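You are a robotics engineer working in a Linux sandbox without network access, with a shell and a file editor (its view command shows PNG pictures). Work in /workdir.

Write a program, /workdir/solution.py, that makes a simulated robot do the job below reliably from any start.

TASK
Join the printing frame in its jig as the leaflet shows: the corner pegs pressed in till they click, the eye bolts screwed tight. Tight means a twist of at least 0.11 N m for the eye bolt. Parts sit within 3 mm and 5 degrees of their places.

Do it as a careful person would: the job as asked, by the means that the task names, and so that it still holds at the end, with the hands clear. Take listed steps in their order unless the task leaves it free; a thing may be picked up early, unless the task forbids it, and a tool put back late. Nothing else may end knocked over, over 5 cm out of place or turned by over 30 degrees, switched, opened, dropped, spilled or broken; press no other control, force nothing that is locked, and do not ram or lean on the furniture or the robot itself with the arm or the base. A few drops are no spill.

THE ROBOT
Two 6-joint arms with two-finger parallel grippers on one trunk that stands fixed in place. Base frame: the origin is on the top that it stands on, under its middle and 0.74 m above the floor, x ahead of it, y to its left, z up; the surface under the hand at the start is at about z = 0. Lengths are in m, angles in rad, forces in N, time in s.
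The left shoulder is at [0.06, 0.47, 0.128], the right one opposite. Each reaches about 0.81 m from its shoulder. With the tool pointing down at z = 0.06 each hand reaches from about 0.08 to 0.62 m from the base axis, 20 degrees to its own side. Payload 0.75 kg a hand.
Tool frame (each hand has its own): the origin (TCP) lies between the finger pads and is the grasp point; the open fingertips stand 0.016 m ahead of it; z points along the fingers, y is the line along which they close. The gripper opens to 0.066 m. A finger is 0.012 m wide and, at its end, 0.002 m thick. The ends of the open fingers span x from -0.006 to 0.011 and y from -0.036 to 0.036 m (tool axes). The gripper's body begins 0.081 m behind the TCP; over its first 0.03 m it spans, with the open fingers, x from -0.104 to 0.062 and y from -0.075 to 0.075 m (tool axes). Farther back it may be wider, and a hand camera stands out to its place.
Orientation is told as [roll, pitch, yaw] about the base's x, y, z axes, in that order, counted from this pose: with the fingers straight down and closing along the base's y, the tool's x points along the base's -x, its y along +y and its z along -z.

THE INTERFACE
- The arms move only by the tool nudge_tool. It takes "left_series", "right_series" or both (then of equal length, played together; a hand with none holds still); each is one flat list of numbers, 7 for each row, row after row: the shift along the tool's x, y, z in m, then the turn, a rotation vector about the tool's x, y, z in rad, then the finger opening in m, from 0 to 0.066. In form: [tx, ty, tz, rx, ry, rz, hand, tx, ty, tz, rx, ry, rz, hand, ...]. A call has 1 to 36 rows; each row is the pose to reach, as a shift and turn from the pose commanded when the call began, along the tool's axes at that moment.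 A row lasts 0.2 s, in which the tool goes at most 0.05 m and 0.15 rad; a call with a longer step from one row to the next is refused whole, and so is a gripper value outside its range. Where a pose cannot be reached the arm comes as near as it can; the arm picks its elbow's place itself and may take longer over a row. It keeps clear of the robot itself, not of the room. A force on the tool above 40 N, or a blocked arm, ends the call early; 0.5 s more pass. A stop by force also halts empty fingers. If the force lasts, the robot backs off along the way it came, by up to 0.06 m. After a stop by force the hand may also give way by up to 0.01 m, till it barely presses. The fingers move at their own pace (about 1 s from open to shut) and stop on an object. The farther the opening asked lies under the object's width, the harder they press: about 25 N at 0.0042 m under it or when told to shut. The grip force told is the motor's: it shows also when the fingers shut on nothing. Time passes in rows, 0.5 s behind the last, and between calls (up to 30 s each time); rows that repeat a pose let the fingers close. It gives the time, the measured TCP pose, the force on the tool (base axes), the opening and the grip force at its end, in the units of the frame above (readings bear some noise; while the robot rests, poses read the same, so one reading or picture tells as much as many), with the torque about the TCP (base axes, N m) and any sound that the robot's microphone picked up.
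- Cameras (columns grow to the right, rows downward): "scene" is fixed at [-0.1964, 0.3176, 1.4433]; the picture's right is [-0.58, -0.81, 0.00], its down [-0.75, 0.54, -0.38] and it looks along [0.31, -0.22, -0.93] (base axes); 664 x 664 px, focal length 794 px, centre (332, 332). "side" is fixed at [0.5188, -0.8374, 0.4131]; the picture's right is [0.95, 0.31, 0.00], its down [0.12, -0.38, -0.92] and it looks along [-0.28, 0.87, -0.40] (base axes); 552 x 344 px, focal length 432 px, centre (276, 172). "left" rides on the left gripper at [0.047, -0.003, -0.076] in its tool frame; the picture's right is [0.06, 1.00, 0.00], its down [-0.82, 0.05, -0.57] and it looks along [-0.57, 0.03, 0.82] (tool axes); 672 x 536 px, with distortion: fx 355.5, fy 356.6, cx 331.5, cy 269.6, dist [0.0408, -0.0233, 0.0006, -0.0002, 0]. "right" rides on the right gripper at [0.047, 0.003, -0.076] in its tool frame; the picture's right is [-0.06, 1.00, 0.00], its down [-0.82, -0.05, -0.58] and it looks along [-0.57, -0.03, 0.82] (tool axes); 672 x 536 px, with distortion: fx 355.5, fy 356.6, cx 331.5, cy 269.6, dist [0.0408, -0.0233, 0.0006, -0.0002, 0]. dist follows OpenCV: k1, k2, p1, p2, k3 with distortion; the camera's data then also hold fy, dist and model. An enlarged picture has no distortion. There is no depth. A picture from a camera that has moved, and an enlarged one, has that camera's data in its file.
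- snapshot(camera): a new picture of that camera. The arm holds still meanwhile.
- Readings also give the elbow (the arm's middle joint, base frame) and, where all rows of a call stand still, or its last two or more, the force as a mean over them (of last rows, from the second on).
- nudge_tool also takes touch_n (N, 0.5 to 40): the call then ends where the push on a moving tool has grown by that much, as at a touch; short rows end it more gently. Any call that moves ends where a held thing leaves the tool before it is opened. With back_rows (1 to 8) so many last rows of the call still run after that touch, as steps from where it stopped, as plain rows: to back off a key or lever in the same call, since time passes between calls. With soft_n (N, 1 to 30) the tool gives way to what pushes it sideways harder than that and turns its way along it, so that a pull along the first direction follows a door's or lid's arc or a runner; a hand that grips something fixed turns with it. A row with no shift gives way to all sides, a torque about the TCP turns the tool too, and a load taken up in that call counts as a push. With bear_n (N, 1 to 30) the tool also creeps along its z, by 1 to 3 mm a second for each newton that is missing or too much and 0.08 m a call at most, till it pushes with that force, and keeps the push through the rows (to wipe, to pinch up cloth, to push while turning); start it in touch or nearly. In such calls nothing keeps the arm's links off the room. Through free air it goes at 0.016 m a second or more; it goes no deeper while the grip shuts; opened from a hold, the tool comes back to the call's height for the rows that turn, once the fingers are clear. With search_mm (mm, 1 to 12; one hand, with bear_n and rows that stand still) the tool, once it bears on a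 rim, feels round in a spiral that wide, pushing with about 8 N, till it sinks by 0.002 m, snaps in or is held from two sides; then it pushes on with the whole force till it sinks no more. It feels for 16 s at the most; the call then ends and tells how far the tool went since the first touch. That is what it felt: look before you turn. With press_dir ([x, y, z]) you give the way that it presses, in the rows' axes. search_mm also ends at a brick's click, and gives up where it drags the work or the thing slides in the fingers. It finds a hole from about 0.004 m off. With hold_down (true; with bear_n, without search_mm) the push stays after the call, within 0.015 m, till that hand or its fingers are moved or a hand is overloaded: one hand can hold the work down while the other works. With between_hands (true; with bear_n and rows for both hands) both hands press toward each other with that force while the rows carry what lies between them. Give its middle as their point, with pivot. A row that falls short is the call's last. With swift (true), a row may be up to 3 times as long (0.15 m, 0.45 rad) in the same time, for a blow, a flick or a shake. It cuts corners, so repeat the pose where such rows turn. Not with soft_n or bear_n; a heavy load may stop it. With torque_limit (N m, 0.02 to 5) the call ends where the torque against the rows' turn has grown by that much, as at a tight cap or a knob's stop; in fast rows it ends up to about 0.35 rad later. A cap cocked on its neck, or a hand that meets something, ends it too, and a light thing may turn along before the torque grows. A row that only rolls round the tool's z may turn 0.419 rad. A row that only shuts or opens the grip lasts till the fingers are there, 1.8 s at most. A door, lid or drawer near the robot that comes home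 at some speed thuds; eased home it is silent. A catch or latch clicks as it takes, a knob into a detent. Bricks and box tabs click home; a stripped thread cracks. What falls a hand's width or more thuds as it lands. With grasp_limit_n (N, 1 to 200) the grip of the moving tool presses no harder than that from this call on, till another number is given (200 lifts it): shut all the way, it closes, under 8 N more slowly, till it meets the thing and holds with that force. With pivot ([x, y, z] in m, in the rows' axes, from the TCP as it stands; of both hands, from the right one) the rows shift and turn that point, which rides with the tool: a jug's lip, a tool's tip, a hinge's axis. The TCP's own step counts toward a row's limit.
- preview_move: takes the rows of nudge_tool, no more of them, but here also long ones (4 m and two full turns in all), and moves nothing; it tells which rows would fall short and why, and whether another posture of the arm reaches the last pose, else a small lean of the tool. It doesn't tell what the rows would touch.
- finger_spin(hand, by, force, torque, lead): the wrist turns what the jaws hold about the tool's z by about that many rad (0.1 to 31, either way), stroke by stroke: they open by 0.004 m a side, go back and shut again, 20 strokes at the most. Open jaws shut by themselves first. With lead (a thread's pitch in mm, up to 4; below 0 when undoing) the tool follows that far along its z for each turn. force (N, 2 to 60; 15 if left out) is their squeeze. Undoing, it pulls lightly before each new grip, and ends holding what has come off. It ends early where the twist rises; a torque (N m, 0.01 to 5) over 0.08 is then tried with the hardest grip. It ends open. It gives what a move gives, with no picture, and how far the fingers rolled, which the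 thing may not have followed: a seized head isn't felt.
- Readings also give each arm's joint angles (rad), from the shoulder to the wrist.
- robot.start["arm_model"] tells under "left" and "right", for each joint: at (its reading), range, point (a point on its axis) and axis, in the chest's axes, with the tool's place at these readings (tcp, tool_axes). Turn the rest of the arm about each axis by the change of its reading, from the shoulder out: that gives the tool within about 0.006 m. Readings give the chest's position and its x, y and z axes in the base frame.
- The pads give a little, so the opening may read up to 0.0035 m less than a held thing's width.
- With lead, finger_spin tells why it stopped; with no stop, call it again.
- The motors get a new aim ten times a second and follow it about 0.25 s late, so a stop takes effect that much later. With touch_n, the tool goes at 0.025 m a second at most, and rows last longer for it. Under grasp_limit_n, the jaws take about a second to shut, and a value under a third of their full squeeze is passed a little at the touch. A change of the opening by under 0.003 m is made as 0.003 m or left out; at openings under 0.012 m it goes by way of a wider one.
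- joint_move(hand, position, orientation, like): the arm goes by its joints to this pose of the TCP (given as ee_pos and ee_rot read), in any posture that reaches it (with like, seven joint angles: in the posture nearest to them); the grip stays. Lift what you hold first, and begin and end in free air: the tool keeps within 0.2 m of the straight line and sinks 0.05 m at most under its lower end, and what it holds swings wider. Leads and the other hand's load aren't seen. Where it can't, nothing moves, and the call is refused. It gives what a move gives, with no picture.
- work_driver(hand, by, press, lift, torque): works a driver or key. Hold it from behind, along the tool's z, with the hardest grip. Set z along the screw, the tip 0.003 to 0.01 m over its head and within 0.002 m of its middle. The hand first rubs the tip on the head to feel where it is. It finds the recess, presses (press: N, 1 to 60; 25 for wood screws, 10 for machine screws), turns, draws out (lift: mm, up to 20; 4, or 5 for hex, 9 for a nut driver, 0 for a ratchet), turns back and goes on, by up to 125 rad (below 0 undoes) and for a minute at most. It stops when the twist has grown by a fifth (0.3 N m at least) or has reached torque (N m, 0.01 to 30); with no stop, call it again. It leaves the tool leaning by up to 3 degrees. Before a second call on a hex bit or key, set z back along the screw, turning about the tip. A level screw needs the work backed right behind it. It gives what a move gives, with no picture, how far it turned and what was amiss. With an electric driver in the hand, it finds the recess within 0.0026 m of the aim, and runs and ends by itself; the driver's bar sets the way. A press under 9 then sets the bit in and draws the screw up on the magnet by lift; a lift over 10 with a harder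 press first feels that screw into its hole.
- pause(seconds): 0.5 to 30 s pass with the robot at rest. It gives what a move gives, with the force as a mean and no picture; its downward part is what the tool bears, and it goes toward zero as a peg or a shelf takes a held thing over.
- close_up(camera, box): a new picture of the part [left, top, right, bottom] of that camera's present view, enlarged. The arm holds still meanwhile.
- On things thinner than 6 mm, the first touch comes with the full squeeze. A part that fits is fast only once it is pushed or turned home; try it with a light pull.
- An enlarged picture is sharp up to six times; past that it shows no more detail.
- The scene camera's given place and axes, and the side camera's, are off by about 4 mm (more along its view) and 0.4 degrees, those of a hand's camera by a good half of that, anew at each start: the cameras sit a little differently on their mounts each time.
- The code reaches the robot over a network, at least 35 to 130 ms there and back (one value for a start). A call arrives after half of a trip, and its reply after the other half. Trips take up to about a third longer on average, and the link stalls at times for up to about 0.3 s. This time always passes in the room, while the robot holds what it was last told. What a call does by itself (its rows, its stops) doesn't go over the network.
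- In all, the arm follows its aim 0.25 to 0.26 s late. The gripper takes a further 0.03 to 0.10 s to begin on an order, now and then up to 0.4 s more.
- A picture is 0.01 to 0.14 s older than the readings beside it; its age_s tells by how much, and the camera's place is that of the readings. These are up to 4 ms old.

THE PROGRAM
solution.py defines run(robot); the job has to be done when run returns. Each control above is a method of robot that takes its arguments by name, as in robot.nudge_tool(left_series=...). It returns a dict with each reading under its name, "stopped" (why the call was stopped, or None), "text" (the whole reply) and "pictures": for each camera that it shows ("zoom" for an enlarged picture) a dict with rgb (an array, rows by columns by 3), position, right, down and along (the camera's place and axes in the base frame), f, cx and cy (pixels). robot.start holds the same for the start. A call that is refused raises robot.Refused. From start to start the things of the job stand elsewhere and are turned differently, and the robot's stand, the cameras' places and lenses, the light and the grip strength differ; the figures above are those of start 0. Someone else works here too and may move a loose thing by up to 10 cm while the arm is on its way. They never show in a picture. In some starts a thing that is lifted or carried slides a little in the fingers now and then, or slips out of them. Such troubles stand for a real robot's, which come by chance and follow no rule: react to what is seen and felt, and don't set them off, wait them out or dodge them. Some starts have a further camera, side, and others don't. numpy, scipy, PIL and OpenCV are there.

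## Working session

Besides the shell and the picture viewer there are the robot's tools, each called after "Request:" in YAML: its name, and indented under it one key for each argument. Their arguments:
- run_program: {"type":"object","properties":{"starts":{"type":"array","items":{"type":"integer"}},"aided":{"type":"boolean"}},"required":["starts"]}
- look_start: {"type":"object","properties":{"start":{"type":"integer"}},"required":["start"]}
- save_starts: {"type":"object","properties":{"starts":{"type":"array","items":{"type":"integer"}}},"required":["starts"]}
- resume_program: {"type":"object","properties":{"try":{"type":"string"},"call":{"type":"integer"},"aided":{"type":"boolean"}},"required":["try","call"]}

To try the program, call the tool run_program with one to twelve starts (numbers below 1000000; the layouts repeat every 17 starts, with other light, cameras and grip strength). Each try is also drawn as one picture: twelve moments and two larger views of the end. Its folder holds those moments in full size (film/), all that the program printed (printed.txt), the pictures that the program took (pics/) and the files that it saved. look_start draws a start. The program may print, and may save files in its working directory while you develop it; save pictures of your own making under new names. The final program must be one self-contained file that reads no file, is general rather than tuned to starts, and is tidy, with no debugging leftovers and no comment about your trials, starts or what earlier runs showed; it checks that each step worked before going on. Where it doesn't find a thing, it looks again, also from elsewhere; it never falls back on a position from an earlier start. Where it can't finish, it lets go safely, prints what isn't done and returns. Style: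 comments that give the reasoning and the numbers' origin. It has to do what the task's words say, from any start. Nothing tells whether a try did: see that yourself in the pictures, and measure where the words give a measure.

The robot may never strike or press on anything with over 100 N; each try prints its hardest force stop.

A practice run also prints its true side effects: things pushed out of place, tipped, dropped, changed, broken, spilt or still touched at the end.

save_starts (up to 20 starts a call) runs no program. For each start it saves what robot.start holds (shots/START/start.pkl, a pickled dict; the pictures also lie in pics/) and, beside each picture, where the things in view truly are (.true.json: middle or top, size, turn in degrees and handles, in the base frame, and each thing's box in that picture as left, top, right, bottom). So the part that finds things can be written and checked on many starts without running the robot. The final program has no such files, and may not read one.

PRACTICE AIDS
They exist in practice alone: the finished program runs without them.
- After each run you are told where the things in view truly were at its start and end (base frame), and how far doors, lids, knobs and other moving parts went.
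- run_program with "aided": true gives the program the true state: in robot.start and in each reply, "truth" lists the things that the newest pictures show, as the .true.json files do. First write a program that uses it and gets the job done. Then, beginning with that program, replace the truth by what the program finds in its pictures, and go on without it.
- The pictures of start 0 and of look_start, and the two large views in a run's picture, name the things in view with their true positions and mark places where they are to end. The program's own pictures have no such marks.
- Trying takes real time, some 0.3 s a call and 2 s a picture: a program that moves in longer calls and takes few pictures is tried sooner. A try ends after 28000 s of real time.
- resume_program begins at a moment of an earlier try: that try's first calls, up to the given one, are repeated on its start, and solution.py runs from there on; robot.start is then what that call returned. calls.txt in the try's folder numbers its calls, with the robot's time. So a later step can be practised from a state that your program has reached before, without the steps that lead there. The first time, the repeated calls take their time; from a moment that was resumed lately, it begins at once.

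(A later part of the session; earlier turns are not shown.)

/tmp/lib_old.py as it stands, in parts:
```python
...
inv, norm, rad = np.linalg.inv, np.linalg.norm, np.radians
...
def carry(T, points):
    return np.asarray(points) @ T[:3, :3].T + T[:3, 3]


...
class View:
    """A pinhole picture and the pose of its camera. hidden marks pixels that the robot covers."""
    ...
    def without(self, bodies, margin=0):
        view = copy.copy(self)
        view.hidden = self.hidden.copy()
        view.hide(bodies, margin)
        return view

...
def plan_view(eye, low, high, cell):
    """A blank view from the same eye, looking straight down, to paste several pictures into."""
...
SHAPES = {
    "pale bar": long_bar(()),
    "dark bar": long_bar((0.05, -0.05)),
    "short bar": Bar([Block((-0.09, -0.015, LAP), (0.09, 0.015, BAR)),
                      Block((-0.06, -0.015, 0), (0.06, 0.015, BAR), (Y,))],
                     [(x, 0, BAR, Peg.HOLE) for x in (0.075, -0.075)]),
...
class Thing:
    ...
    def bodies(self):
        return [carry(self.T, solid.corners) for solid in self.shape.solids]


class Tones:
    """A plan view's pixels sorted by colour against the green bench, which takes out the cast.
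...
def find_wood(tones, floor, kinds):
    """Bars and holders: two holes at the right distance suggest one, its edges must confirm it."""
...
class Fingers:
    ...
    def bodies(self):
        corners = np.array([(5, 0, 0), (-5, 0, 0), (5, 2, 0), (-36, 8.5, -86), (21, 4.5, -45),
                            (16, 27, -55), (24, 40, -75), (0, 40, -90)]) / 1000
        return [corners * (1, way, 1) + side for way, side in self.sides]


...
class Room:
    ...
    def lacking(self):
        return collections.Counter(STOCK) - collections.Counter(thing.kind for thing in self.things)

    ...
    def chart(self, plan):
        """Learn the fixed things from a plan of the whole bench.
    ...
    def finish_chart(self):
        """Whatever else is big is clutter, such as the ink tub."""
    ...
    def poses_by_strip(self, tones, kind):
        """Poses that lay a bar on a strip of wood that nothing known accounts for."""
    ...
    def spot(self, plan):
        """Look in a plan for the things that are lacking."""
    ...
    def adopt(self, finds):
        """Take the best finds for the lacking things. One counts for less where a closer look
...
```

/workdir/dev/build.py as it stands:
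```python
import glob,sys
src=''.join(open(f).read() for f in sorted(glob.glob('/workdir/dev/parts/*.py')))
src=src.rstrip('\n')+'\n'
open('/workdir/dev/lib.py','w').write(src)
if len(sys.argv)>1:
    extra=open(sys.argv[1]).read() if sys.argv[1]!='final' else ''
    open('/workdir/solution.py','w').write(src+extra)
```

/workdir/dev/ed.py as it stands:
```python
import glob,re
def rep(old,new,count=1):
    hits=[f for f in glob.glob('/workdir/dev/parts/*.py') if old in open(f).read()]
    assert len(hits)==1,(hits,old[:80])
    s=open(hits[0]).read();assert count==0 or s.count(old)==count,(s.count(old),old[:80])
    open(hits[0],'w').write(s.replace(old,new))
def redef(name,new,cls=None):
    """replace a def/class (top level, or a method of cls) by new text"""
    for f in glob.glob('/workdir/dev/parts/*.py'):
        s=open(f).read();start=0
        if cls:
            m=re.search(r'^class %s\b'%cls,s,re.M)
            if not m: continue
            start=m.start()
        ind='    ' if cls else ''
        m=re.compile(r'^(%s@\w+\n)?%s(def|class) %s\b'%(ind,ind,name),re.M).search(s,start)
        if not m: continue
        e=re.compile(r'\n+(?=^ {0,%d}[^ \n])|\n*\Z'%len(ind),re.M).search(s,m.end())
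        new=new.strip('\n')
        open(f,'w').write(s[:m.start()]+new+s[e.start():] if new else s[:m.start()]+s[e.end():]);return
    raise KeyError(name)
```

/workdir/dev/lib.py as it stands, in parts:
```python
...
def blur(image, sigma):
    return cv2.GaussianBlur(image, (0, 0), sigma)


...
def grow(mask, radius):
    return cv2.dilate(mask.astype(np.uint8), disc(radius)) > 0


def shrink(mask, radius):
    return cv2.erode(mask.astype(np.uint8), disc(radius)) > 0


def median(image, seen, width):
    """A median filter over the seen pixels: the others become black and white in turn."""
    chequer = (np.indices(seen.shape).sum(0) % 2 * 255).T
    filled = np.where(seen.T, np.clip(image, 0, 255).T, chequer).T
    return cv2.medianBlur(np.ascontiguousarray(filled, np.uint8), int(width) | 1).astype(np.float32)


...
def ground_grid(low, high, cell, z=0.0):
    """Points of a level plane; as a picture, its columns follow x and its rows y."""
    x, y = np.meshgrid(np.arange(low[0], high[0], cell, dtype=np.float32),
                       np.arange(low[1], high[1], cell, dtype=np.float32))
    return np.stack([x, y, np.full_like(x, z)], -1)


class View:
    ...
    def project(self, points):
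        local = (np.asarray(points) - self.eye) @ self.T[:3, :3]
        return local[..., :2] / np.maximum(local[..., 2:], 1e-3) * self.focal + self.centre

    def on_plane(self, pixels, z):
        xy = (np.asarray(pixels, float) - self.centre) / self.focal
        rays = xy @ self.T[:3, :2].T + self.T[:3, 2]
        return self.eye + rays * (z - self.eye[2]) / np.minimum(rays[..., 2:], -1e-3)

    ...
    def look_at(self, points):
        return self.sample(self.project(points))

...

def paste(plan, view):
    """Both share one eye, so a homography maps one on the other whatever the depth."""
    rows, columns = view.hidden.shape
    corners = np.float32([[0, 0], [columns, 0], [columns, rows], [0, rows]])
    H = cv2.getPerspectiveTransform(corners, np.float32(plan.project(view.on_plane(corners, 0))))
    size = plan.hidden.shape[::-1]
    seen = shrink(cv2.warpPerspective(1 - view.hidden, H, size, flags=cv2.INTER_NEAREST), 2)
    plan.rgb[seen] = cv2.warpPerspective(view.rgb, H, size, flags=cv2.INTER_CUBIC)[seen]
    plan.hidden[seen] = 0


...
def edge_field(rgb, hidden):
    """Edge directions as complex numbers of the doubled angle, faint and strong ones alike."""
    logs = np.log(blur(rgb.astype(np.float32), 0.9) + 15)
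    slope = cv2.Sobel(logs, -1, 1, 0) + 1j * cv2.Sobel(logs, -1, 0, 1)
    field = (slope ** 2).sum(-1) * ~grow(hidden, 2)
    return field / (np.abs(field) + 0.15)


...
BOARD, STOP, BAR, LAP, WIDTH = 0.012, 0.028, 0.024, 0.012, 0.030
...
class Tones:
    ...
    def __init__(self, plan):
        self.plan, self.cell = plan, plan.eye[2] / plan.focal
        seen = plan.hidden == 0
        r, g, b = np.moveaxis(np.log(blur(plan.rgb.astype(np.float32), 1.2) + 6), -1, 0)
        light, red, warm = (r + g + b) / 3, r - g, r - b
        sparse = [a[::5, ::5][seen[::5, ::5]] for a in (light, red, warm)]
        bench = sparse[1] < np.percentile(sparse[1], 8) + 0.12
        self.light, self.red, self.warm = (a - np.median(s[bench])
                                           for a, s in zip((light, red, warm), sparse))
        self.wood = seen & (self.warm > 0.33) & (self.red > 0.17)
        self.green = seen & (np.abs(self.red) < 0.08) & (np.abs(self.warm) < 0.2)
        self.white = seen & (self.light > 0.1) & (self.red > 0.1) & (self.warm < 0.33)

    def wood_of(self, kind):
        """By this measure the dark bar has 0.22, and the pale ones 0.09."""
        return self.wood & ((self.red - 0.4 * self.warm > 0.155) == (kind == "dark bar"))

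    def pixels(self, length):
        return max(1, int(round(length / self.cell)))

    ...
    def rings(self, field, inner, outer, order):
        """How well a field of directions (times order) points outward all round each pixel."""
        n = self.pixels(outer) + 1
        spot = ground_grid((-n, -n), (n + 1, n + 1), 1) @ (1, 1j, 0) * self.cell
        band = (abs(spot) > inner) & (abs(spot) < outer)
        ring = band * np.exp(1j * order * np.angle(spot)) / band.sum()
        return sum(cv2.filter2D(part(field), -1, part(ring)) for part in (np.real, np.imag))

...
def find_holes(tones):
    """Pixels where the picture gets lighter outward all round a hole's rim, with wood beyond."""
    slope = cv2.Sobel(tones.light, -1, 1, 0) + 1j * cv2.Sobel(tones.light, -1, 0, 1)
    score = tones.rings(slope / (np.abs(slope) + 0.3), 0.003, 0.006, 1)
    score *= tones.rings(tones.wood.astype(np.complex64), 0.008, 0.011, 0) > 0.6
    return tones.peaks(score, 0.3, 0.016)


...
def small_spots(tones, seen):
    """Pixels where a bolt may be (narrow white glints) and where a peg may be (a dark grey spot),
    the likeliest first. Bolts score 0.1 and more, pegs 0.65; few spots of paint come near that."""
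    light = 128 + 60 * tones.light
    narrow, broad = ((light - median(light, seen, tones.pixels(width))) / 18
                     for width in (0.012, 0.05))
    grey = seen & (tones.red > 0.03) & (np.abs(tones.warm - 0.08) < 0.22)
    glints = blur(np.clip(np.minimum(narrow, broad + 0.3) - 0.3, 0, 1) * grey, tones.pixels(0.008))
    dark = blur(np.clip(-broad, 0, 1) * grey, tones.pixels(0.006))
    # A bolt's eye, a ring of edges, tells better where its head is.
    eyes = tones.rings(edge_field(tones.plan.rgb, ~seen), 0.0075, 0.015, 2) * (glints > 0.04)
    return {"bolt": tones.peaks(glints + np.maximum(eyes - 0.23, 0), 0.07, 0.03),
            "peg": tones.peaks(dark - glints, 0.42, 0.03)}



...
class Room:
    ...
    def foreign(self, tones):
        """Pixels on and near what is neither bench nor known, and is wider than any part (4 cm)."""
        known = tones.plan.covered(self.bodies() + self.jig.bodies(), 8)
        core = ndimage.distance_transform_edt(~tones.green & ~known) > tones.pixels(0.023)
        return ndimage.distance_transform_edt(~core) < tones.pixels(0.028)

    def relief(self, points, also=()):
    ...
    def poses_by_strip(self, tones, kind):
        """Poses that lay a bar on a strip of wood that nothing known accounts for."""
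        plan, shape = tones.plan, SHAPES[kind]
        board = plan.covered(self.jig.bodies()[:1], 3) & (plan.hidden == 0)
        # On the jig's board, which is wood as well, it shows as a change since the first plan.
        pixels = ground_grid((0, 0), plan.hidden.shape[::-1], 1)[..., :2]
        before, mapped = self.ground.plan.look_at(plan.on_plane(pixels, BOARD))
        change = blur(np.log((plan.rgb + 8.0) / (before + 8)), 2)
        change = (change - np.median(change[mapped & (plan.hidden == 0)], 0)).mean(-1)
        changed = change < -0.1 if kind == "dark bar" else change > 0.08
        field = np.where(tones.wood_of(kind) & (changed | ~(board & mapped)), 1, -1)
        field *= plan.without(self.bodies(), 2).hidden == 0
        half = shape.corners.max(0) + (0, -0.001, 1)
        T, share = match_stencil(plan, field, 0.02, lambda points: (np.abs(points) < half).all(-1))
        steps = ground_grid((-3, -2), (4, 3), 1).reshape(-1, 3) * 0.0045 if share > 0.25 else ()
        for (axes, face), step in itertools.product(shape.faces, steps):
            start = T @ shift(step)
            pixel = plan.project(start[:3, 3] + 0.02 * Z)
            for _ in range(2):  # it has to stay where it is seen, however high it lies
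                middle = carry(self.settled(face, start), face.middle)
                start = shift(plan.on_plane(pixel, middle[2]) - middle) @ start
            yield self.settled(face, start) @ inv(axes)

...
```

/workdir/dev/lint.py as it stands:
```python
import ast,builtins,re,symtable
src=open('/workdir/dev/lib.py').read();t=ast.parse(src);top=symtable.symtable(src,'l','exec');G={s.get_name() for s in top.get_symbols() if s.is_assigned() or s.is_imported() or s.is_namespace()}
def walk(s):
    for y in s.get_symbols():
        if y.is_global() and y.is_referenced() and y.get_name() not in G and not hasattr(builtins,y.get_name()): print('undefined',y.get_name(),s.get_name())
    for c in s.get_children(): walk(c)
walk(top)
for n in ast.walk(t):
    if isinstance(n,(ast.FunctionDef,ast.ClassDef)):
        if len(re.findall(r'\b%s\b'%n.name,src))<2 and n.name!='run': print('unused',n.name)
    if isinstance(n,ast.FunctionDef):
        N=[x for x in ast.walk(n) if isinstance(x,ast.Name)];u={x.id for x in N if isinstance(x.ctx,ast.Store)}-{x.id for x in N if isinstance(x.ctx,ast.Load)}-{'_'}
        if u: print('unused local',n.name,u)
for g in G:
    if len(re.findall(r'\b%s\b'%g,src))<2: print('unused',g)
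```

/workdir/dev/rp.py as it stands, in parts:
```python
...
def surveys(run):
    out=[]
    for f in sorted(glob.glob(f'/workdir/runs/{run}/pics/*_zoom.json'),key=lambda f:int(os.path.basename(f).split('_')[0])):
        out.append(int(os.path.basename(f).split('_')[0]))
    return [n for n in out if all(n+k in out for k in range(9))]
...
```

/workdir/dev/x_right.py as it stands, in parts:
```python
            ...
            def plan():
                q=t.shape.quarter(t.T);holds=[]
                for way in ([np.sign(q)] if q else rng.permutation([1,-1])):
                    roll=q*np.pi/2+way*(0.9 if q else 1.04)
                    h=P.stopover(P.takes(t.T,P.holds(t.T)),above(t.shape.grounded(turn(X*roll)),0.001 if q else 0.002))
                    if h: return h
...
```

View /workdir/runs/052_start416/film.png

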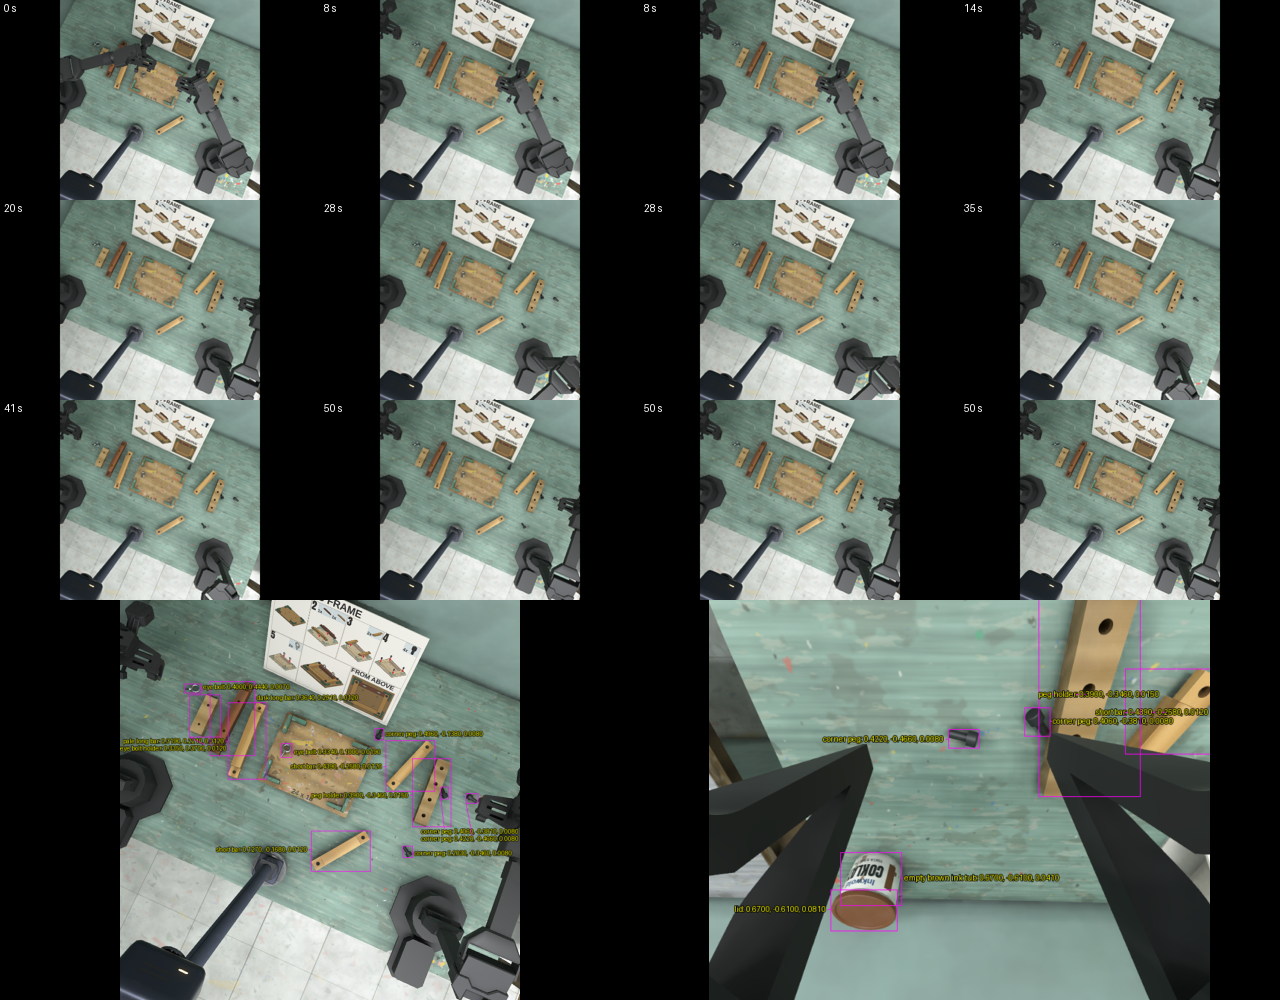

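```bash
cd /workdir/dev; cp lib.py /tmp/lib_old.py; grep -n "distance_transform_edt\|Sobel" parts/*.py; cat > /tmp/e.py <<'E'
from ed import *
rep('''def median(image, seen, width):
''','''def distance_from(mask):
    return cv2.distanceTransform(np.uint8(~mask), cv2.DIST_L2, cv2.DIST_MASK_PRECISE)


def gradient(image):
    """Its slope as complex numbers."""
    return cv2.Sobel(image, -1, 1, 0) + 1j * cv2.Sobel(image, -1, 0, 1)


def log_channels(rgb, sigma, floor):
    """One colour at a time, which spares memory: a plan of the bench has four million pixels."""
    return (np.log(blur(np.float32(rgb[..., k]), sigma) + floor) for k in range(3))


def median(image, seen, width):
''')
rep('''def paste(plan, view):
    """Both share one eye, so a homography maps one on the other whatever the depth."""
    rows, columns = view.hidden.shape
    corners = np.float32([[0, 0], [columns, 0], [columns, rows], [0, rows]])
    H = cv2.getPerspectiveTransform(corners, np.float32(plan.project(view.on_plane(corners, 0))))
    size = plan.hidden.shape[::-1]
    seen = shrink(cv2.warpPerspective(1 - view.hidden, H, size, flags=cv2.INTER_NEAREST), 2)
    plan.rgb[seen] = cv2.warpPerspective(view.rgb, H, size, flags=cv2.INTER_CUBIC)[seen]
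    plan.hidden[seen] = 0
''','''def warped(view, plan, z):
    """The view's colours at the plan's pixels if all lies at height z, and which are seen."""
    rows, columns = view.hidden.shape
    corners = np.float32([[0, 0], [columns, 0], [columns, rows], [0, rows]])
    H = cv2.getPerspectiveTransform(corners, np.float32(plan.project(view.on_plane(corners, z))))
    size = plan.hidden.shape[::-1]
    return (cv2.warpPerspective(view.rgb, H, size, flags=cv2.INTER_CUBIC),
            cv2.warpPerspective(1 - view.hidden, H, size, flags=cv2.INTER_NEAREST) > 0)


def paste(plan, view):
    """Both share one eye, so a homography maps one on the other whatever the depth."""
    colours, seen = warped(view, plan, 0)
    seen = shrink(seen, 2)
    plan.rgb[seen], plan.hidden[seen] = colours[seen], 0
''')
rep('''    logs = np.log(blur(rgb.astype(np.float32), 0.9) + 15)
    slope = cv2.Sobel(logs, -1, 1, 0) + 1j * cv2.Sobel(logs, -1, 0, 1)
    field = (slope ** 2).sum(-1) * ~grow(hidden, 2)
    return field / (np.abs(field) + 0.15)
''','''    field = np.zeros(hidden.shape, np.complex64)
    for channel in log_channels(rgb, 0.9, 15):
        field += gradient(channel) ** 2
    field *= ~grow(hidden, 2) / (np.abs(field) + 0.15)
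    return field
''')
rep('''        r, g, b = np.moveaxis(np.log(blur(plan.rgb.astype(np.float32), 1.2) + 6), -1, 0)
        light, red, warm = (r + g + b) / 3, r - g, r - b
        sparse = [a[::5, ::5][seen[::5, ::5]] for a in (light, red, warm)]
        bench = sparse[1] < np.percentile(sparse[1], 8) + 0.12
        self.light, self.red, self.warm = (a - np.median(s[bench])
                                           for a, s in zip((light, red, warm), sparse))
''','''        r, g, b = log_channels(plan.rgb, 1.2, 6)
        self.light, self.red, self.warm = tones = (r + g + b) / 3, r - g, r - b
        sparse = [tone[::5, ::5][seen[::5, ::5]] for tone in tones]
        bench = sparse[1] < np.percentile(sparse[1], 8) + 0.12
        for tone, sample in zip(tones, sparse):
            tone -= np.median(sample[bench])
''')
rep('''    slope = cv2.Sobel(tones.light, -1, 1, 0) + 1j * cv2.Sobel(tones.light, -1, 0, 1)
    score = tones.rings(slope / (np.abs(slope) + 0.3), 0.003, 0.006, 1)
    score *= tones.rings(tones.wood.astype(np.complex64), 0.008, 0.011, 0) > 0.6
''','''    slope = gradient(tones.light)
    slope /= np.abs(slope) + 0.3
    score = tones.rings(slope, 0.003, 0.006, 1)
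    score *= tones.rings(np.float32(tones.wood), 0.008, 0.011, 0) > 0.6
''')
rep('''        core = ndimage.distance_transform_edt(~tones.green & ~known) > tones.pixels(0.023)
        return ndimage.distance_transform_edt(~core) < tones.pixels(0.028)
''','''        core = distance_from(tones.green | known) > tones.pixels(0.023)
        return distance_from(core) < tones.pixels(0.028)
''')
rep('''        pixels = ground_grid((0, 0), plan.hidden.shape[::-1], 1)[..., :2]
        before, mapped = self.ground.plan.look_at(plan.on_plane(pixels, BOARD))
        change = blur(np.log((plan.rgb + 8.0) / (before + 8)), 2)
        change = (change - np.median(change[mapped & (plan.hidden == 0)], 0)).mean(-1)
''','''        before, mapped = warped(self.ground.plan, plan, BOARD)
        change = (sum(log_channels(plan.rgb, 2, 8)) - sum(log_channels(before, 2, 8))) / 3
        change -= np.median(change[mapped & (plan.hidden == 0)])
''')
rep('''        field = np.where(tones.wood_of(kind) & (changed | ~(board & mapped)), 1, -1)
''','''        field = 2 * np.int8(tones.wood_of(kind) & (changed | ~(board & mapped))) - 1
''')
rep('''    light = 128 + 60 * tones.light
    narrow, broad''','''    eyes = tones.rings(edge_field(tones.plan.rgb, ~seen), 0.0075, 0.015, 2)
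    light = 128 + 60 * tones.light
    narrow, broad''')
rep('''    # A bolt's eye, a ring of edges, tells better where its head is.
    eyes = tones.rings(edge_field(tones.plan.rgb, ~seen), 0.0075, 0.015, 2) * (glints > 0.04)
''','''    eyes *= glints > 0.04  # a bolt's eye, a ring of edges, tells better where its head is
''')
rep('''    chequer = (np.indices(seen.shape).sum(0) % 2 * 255).T
''','''    chequer = np.bitwise_xor.outer(*(np.uint8(np.arange(n) % 2 * 255) for n in seen.shape)).T
''')
E
PYTHONPATH=. ./py /tmp/e.py; ./py build.py; ./py lint.py; timeout 500 ./py t_mem2.py 052_start416 | head -24; ./py t_mem.py 052_start416
```

```text
parts/d_shapes.py:505:    slope = cv2.Sobel(logs, -1, 1, 0) + 1j * cv2.Sobel(logs, -1, 0, 1)
parts/e_find.py:132:    slope = cv2.Sobel(tones.light, -1, 1, 0) + 1j * cv2.Sobel(tones.light, -1, 0, 1)
parts/g_room.py:95:        core = ndimage.distance_transform_edt(~tones.green & ~known) > tones.pixels(0.023)
parts/g_room.py:96:        return ndimage.distance_transform_edt(~core) < tones.pixels(0.028)
unused run
held 64
227 ('<genexpr>', 1062, 'rings') return sum(cv2.filter2D(part(field), -1, part(ring)) for part in (np.real, np.imag))
215 ('peaks', 1066, 'small_spots') rows, columns = np.nonzero((score > least) & (score >= highest))
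212 ('rings', 1062, 'find_holes') return sum(cv2.filter2D(part(field), -1, part(ring)) for part in (np.real, np.imag))
208 ('peaks', 1067, 'small_spots') return np.c_[columns, rows][np.argsort(-score[rows, columns])]
208 ('peaks', 1065, 'small_spots') highest = cv2.dilate(score, np.ones((self.pixels(apart),) * 2, np.uint8))
208 ('small_spots', 1165, 'find_small') "peg": tones.peaks(dark - glints, 0.42, 0.03)}
208 ('small_spots', 1164, 'find_small') return {"bolt": tones.peaks(glints + np.maximum(eyes - 0.23, 0), 0.07, 0.03),
197 ('find_holes', 1118, 'poses_by_holes') score *= tones.rings(np.float32(tones.wood), 0.008, 0.011, 0) > 0.6
197 ('<genexpr>', 183, 'poses_by_strip') return (np.log(blur(np.float32(rgb[..., k]), sigma) + floor) for k in range(3))
197 ('blur', 157, '<genexpr>') return cv2.GaussianBlur(image, (0, 0), sigma)
194 ('match_stencil', 1077, 'poses_by_strip') field = cv2.remap(blur(field.astype(np.float32), 2), pixels, None, cv2.INTER_LINEAR)
194 ('blur', 157, 'match_stencil') return cv2.GaussianBlur(image, (0, 0), sigma)
193 ('gradient', 178, 'edge_field') return cv2.Sobel(image, -1, 1, 0) + 1j * cv2.Sobel(image, -1, 0, 1)
193 ('pixels', 1047, 'peaks') return max(1, int(round(length / self.cell)))
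193 ('pixels', 1046, 'peaks') def pixels(self, length):
193 ('peaks', 1064, 'small_spots') def peaks(self, score, least, apart):
193 ('small_spots', 1162, 'find_small') dark = blur(np.clip(-broad, 0, 1) * grey, tones.pixels(0.006))
193 ('blur', 157, 'small_spots') return cv2.GaussianBlur(image, (0, 0), sigma)
189 ('peaks', 1066, 'find_holes') rows, columns = np.nonzero((score > least) & (score >= highest))
185 ('wood_of', 1044, 'poses_by_strip') return self.wood & ((self.red - 0.4 * self.warm > 0.155) == (kind == "dark bar"))
183 ('__init__', 1039, '<module>') self.green = seen & (np.abs(self.red) < 0.08) & (np.abs(self.warm) < 0.2)
183 ('__init__', 1039, 'finish_chart') self.green = seen & (np.abs(self.red) < 0.08) & (np.abs(self.warm) < 0.2)
182 ('rings', 1059, 'find_holes') spot = ground_grid((-n, -n), (n + 1, n + 1), 1) @ (1, 1j, 0) * self.cell
import peak 96 MB now 96 MB 0s
plan peak 151 MB now 128 MB 1s
(2767, 1434, 3)
chart peak 298 MB now 123 MB 9s
spot peak 325 MB now 243 MB 14s
finish peak 325 MB now 292 MB 14s
[('short bar', np.float64(1.67)), ('short bar', np.float64(1.67)), ('peg holder', np.float64(1.6)), ('dark bar', np.float64(1.59)), ('pale bar', np.float64(1.58)), ('bolt holder', np.float64(1.5)), ('peg', np.float64(1.25)), ('peg', np.float64(1.25)), ('peg', np.float64(1.23)), ('peg', np.float64(1.21)), ('bolt', np.float64(1.17)), ('bolt', np.float64(1.14))]
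```

```bash
cd /workdir/dev; cat > t_same.py <<'E'
import importlib.util,rp,lib,sys,glob,os,json,cv2,numpy as np
from multiprocessing import Pool
cv2.setNumThreads(1)
sp=importlib.util.spec_from_file_location('old','/tmp/lib_old.py');old=importlib.util.module_from_spec(sp);sp.loader.exec_module(old)
def plan_at(L,run,n,eye=None):
    vs=[]
    for k in range(9):
        v=rp.pic(run,n+k);vs.append(L.View(v.rgb,v.focal,v.centre,v.T))
    eye=vs[0].eye.copy() if eye is None else eye
    plan=L.plan_view(eye,(-0.06,-0.8),(0.8,0.86),0.0006)
    for v in vs: v.T[:3,3]=eye;L.paste(plan,v)
    return plan
def go(L,run):
    S=rp.surveys(run);plan=plan_at(L,run,S[0]);room=L.Room([np.array([.06,y,.128]) for y in(.47,-.47)]);room.chart(plan);room.spot(plan);room.finish_chart()
    out=[[(t.kind,t.middle,t.merit) for t in [room.jig]+room.fixed[3:]+room.things]]
    if len(S)>1:
        p=plan_at(L,run,S[1],plan.eye.copy());room.things=[]
        tones=L.Tones(p.without(room.bodies(things=room.fixed),1))
        room.adopt(L.find_wood(tones,room.ground.height,['peg holder','dark bar','pale bar','short bar','bolt holder']))
        r=[]
        for kind in room.lacking():
            if kind not in L.SMALL:
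                r+=[(kind,L.carry(T,L.SHAPES[kind].middle),0) for T in list(room.poses_by_strip(tones,kind))[17::35]]
        out.append(r)
    return out
def one(run):
    a,b=go(old,run),go(lib,run);s=run
    for x,y in zip(a,b):
        s+=' | %d %d'%(len(x),len(y))
        if x and y: s+=' max diff %.2f mm'%max(min([np.linalg.norm(p[1]-q[1])*1e3 for q in y if q[0]==p[0]],default=999) for p in x)
    print(s,flush=True)
runs=[os.path.basename(f) for p in sys.argv[1:] for f in sorted(glob.glob(f'/workdir/runs/{p}'))]
Pool(2).map(one,[r for r in runs if rp.surveys(r)],1)
E
timeout 575 ./py t_same.py '046_start312' '050_*' '051_start406' '052_start41[2346]' '052_start42[03]'
```

```text
050_start312 | 17 17 max diff 0.00 mm | 4 4 max diff 0.00 mm
050_start330 | 14 14 max diff 0.00 mm
046_start312 | 17 17 max diff 0.00 mm | 8 8 max diff 0.00 mm
050_start331 | 15 15 max diff 0.00 mm
050_start335 | 17 17 max diff 0.00 mm | 4 4 max diff 0.00 mm
050_start333 | 17 17 max diff 0.00 mm | 8 8 max diff 0.00 mm
050_start336 | 15 15 max diff 0.00 mm | 8 8 max diff 0.00 mm
050_start337 | 15 15 max diff 0.00 mm | 8 8 max diff 0.00 mm
051_start406 | 15 15 max diff 0.00 mm | 0 0
050_start338 | 16 16 max diff 0.00 mm | 8 8 max diff 0.00 mm
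052_start412 | 15 15 max diff 0.00 mm | 0 0
052_start414 | 19 19 max diff 0.00 mm | 0 0
052_start416 | 14 14 max diff 0.00 mm
052_start413 | 17 17 max diff 0.00 mm | 8 8 max diff 0.00 mm
052_start420 | 17 17 max diff 0.00 mm | 0 0
```

```bash
cd /workdir/dev; ./py build.py final; ./py lint.py; cp -r parts ../data/parts_v15; cp ../solution.py ../data/solution_v15.py; grep -n "def small_spots" -A16 ../solution.py
```

```text
unused run
1153:def small_spots(tones, seen):
1154-    """Pixels where a bolt may be (narrow white glints) and where a peg may be (a dark grey spot),
1155-    the likeliest first. Bolts score 0.1 and more, pegs 0.65; few spots of paint come near that."""
1156-    eyes = tones.rings(edge_field(tones.plan.rgb, ~seen), 0.0075, 0.015, 2)
1157-    light = 128 + 60 * tones.light
1158-    narrow, broad = ((light - median(light, seen, tones.pixels(width))) / 18
1159-                     for width in (0.012, 0.05))
1160-    grey = seen & (tones.red > 0.03) & (np.abs(tones.warm - 0.08) < 0.22)
1161-    glints = blur(np.clip(np.minimum(narrow, broad + 0.3) - 0.3, 0, 1) * grey, tones.pixels(0.008))
1162-    dark = blur(np.clip(-broad, 0, 1) * grey, tones.pixels(0.006))
1163-    eyes *= glints > 0.04  # a bolt's eye, a ring of edges, tells better where its head is
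1164-    return {"bolt": tones.peaks(glints + np.maximum(eyes - 0.23, 0), 0.07, 0.03),
1165-            "peg": tones.peaks(dark - glints, 0.42, 0.03)}
1166-
1167-
1168-
1169-# ---------------------------------------------------------------- where a hand really is
```

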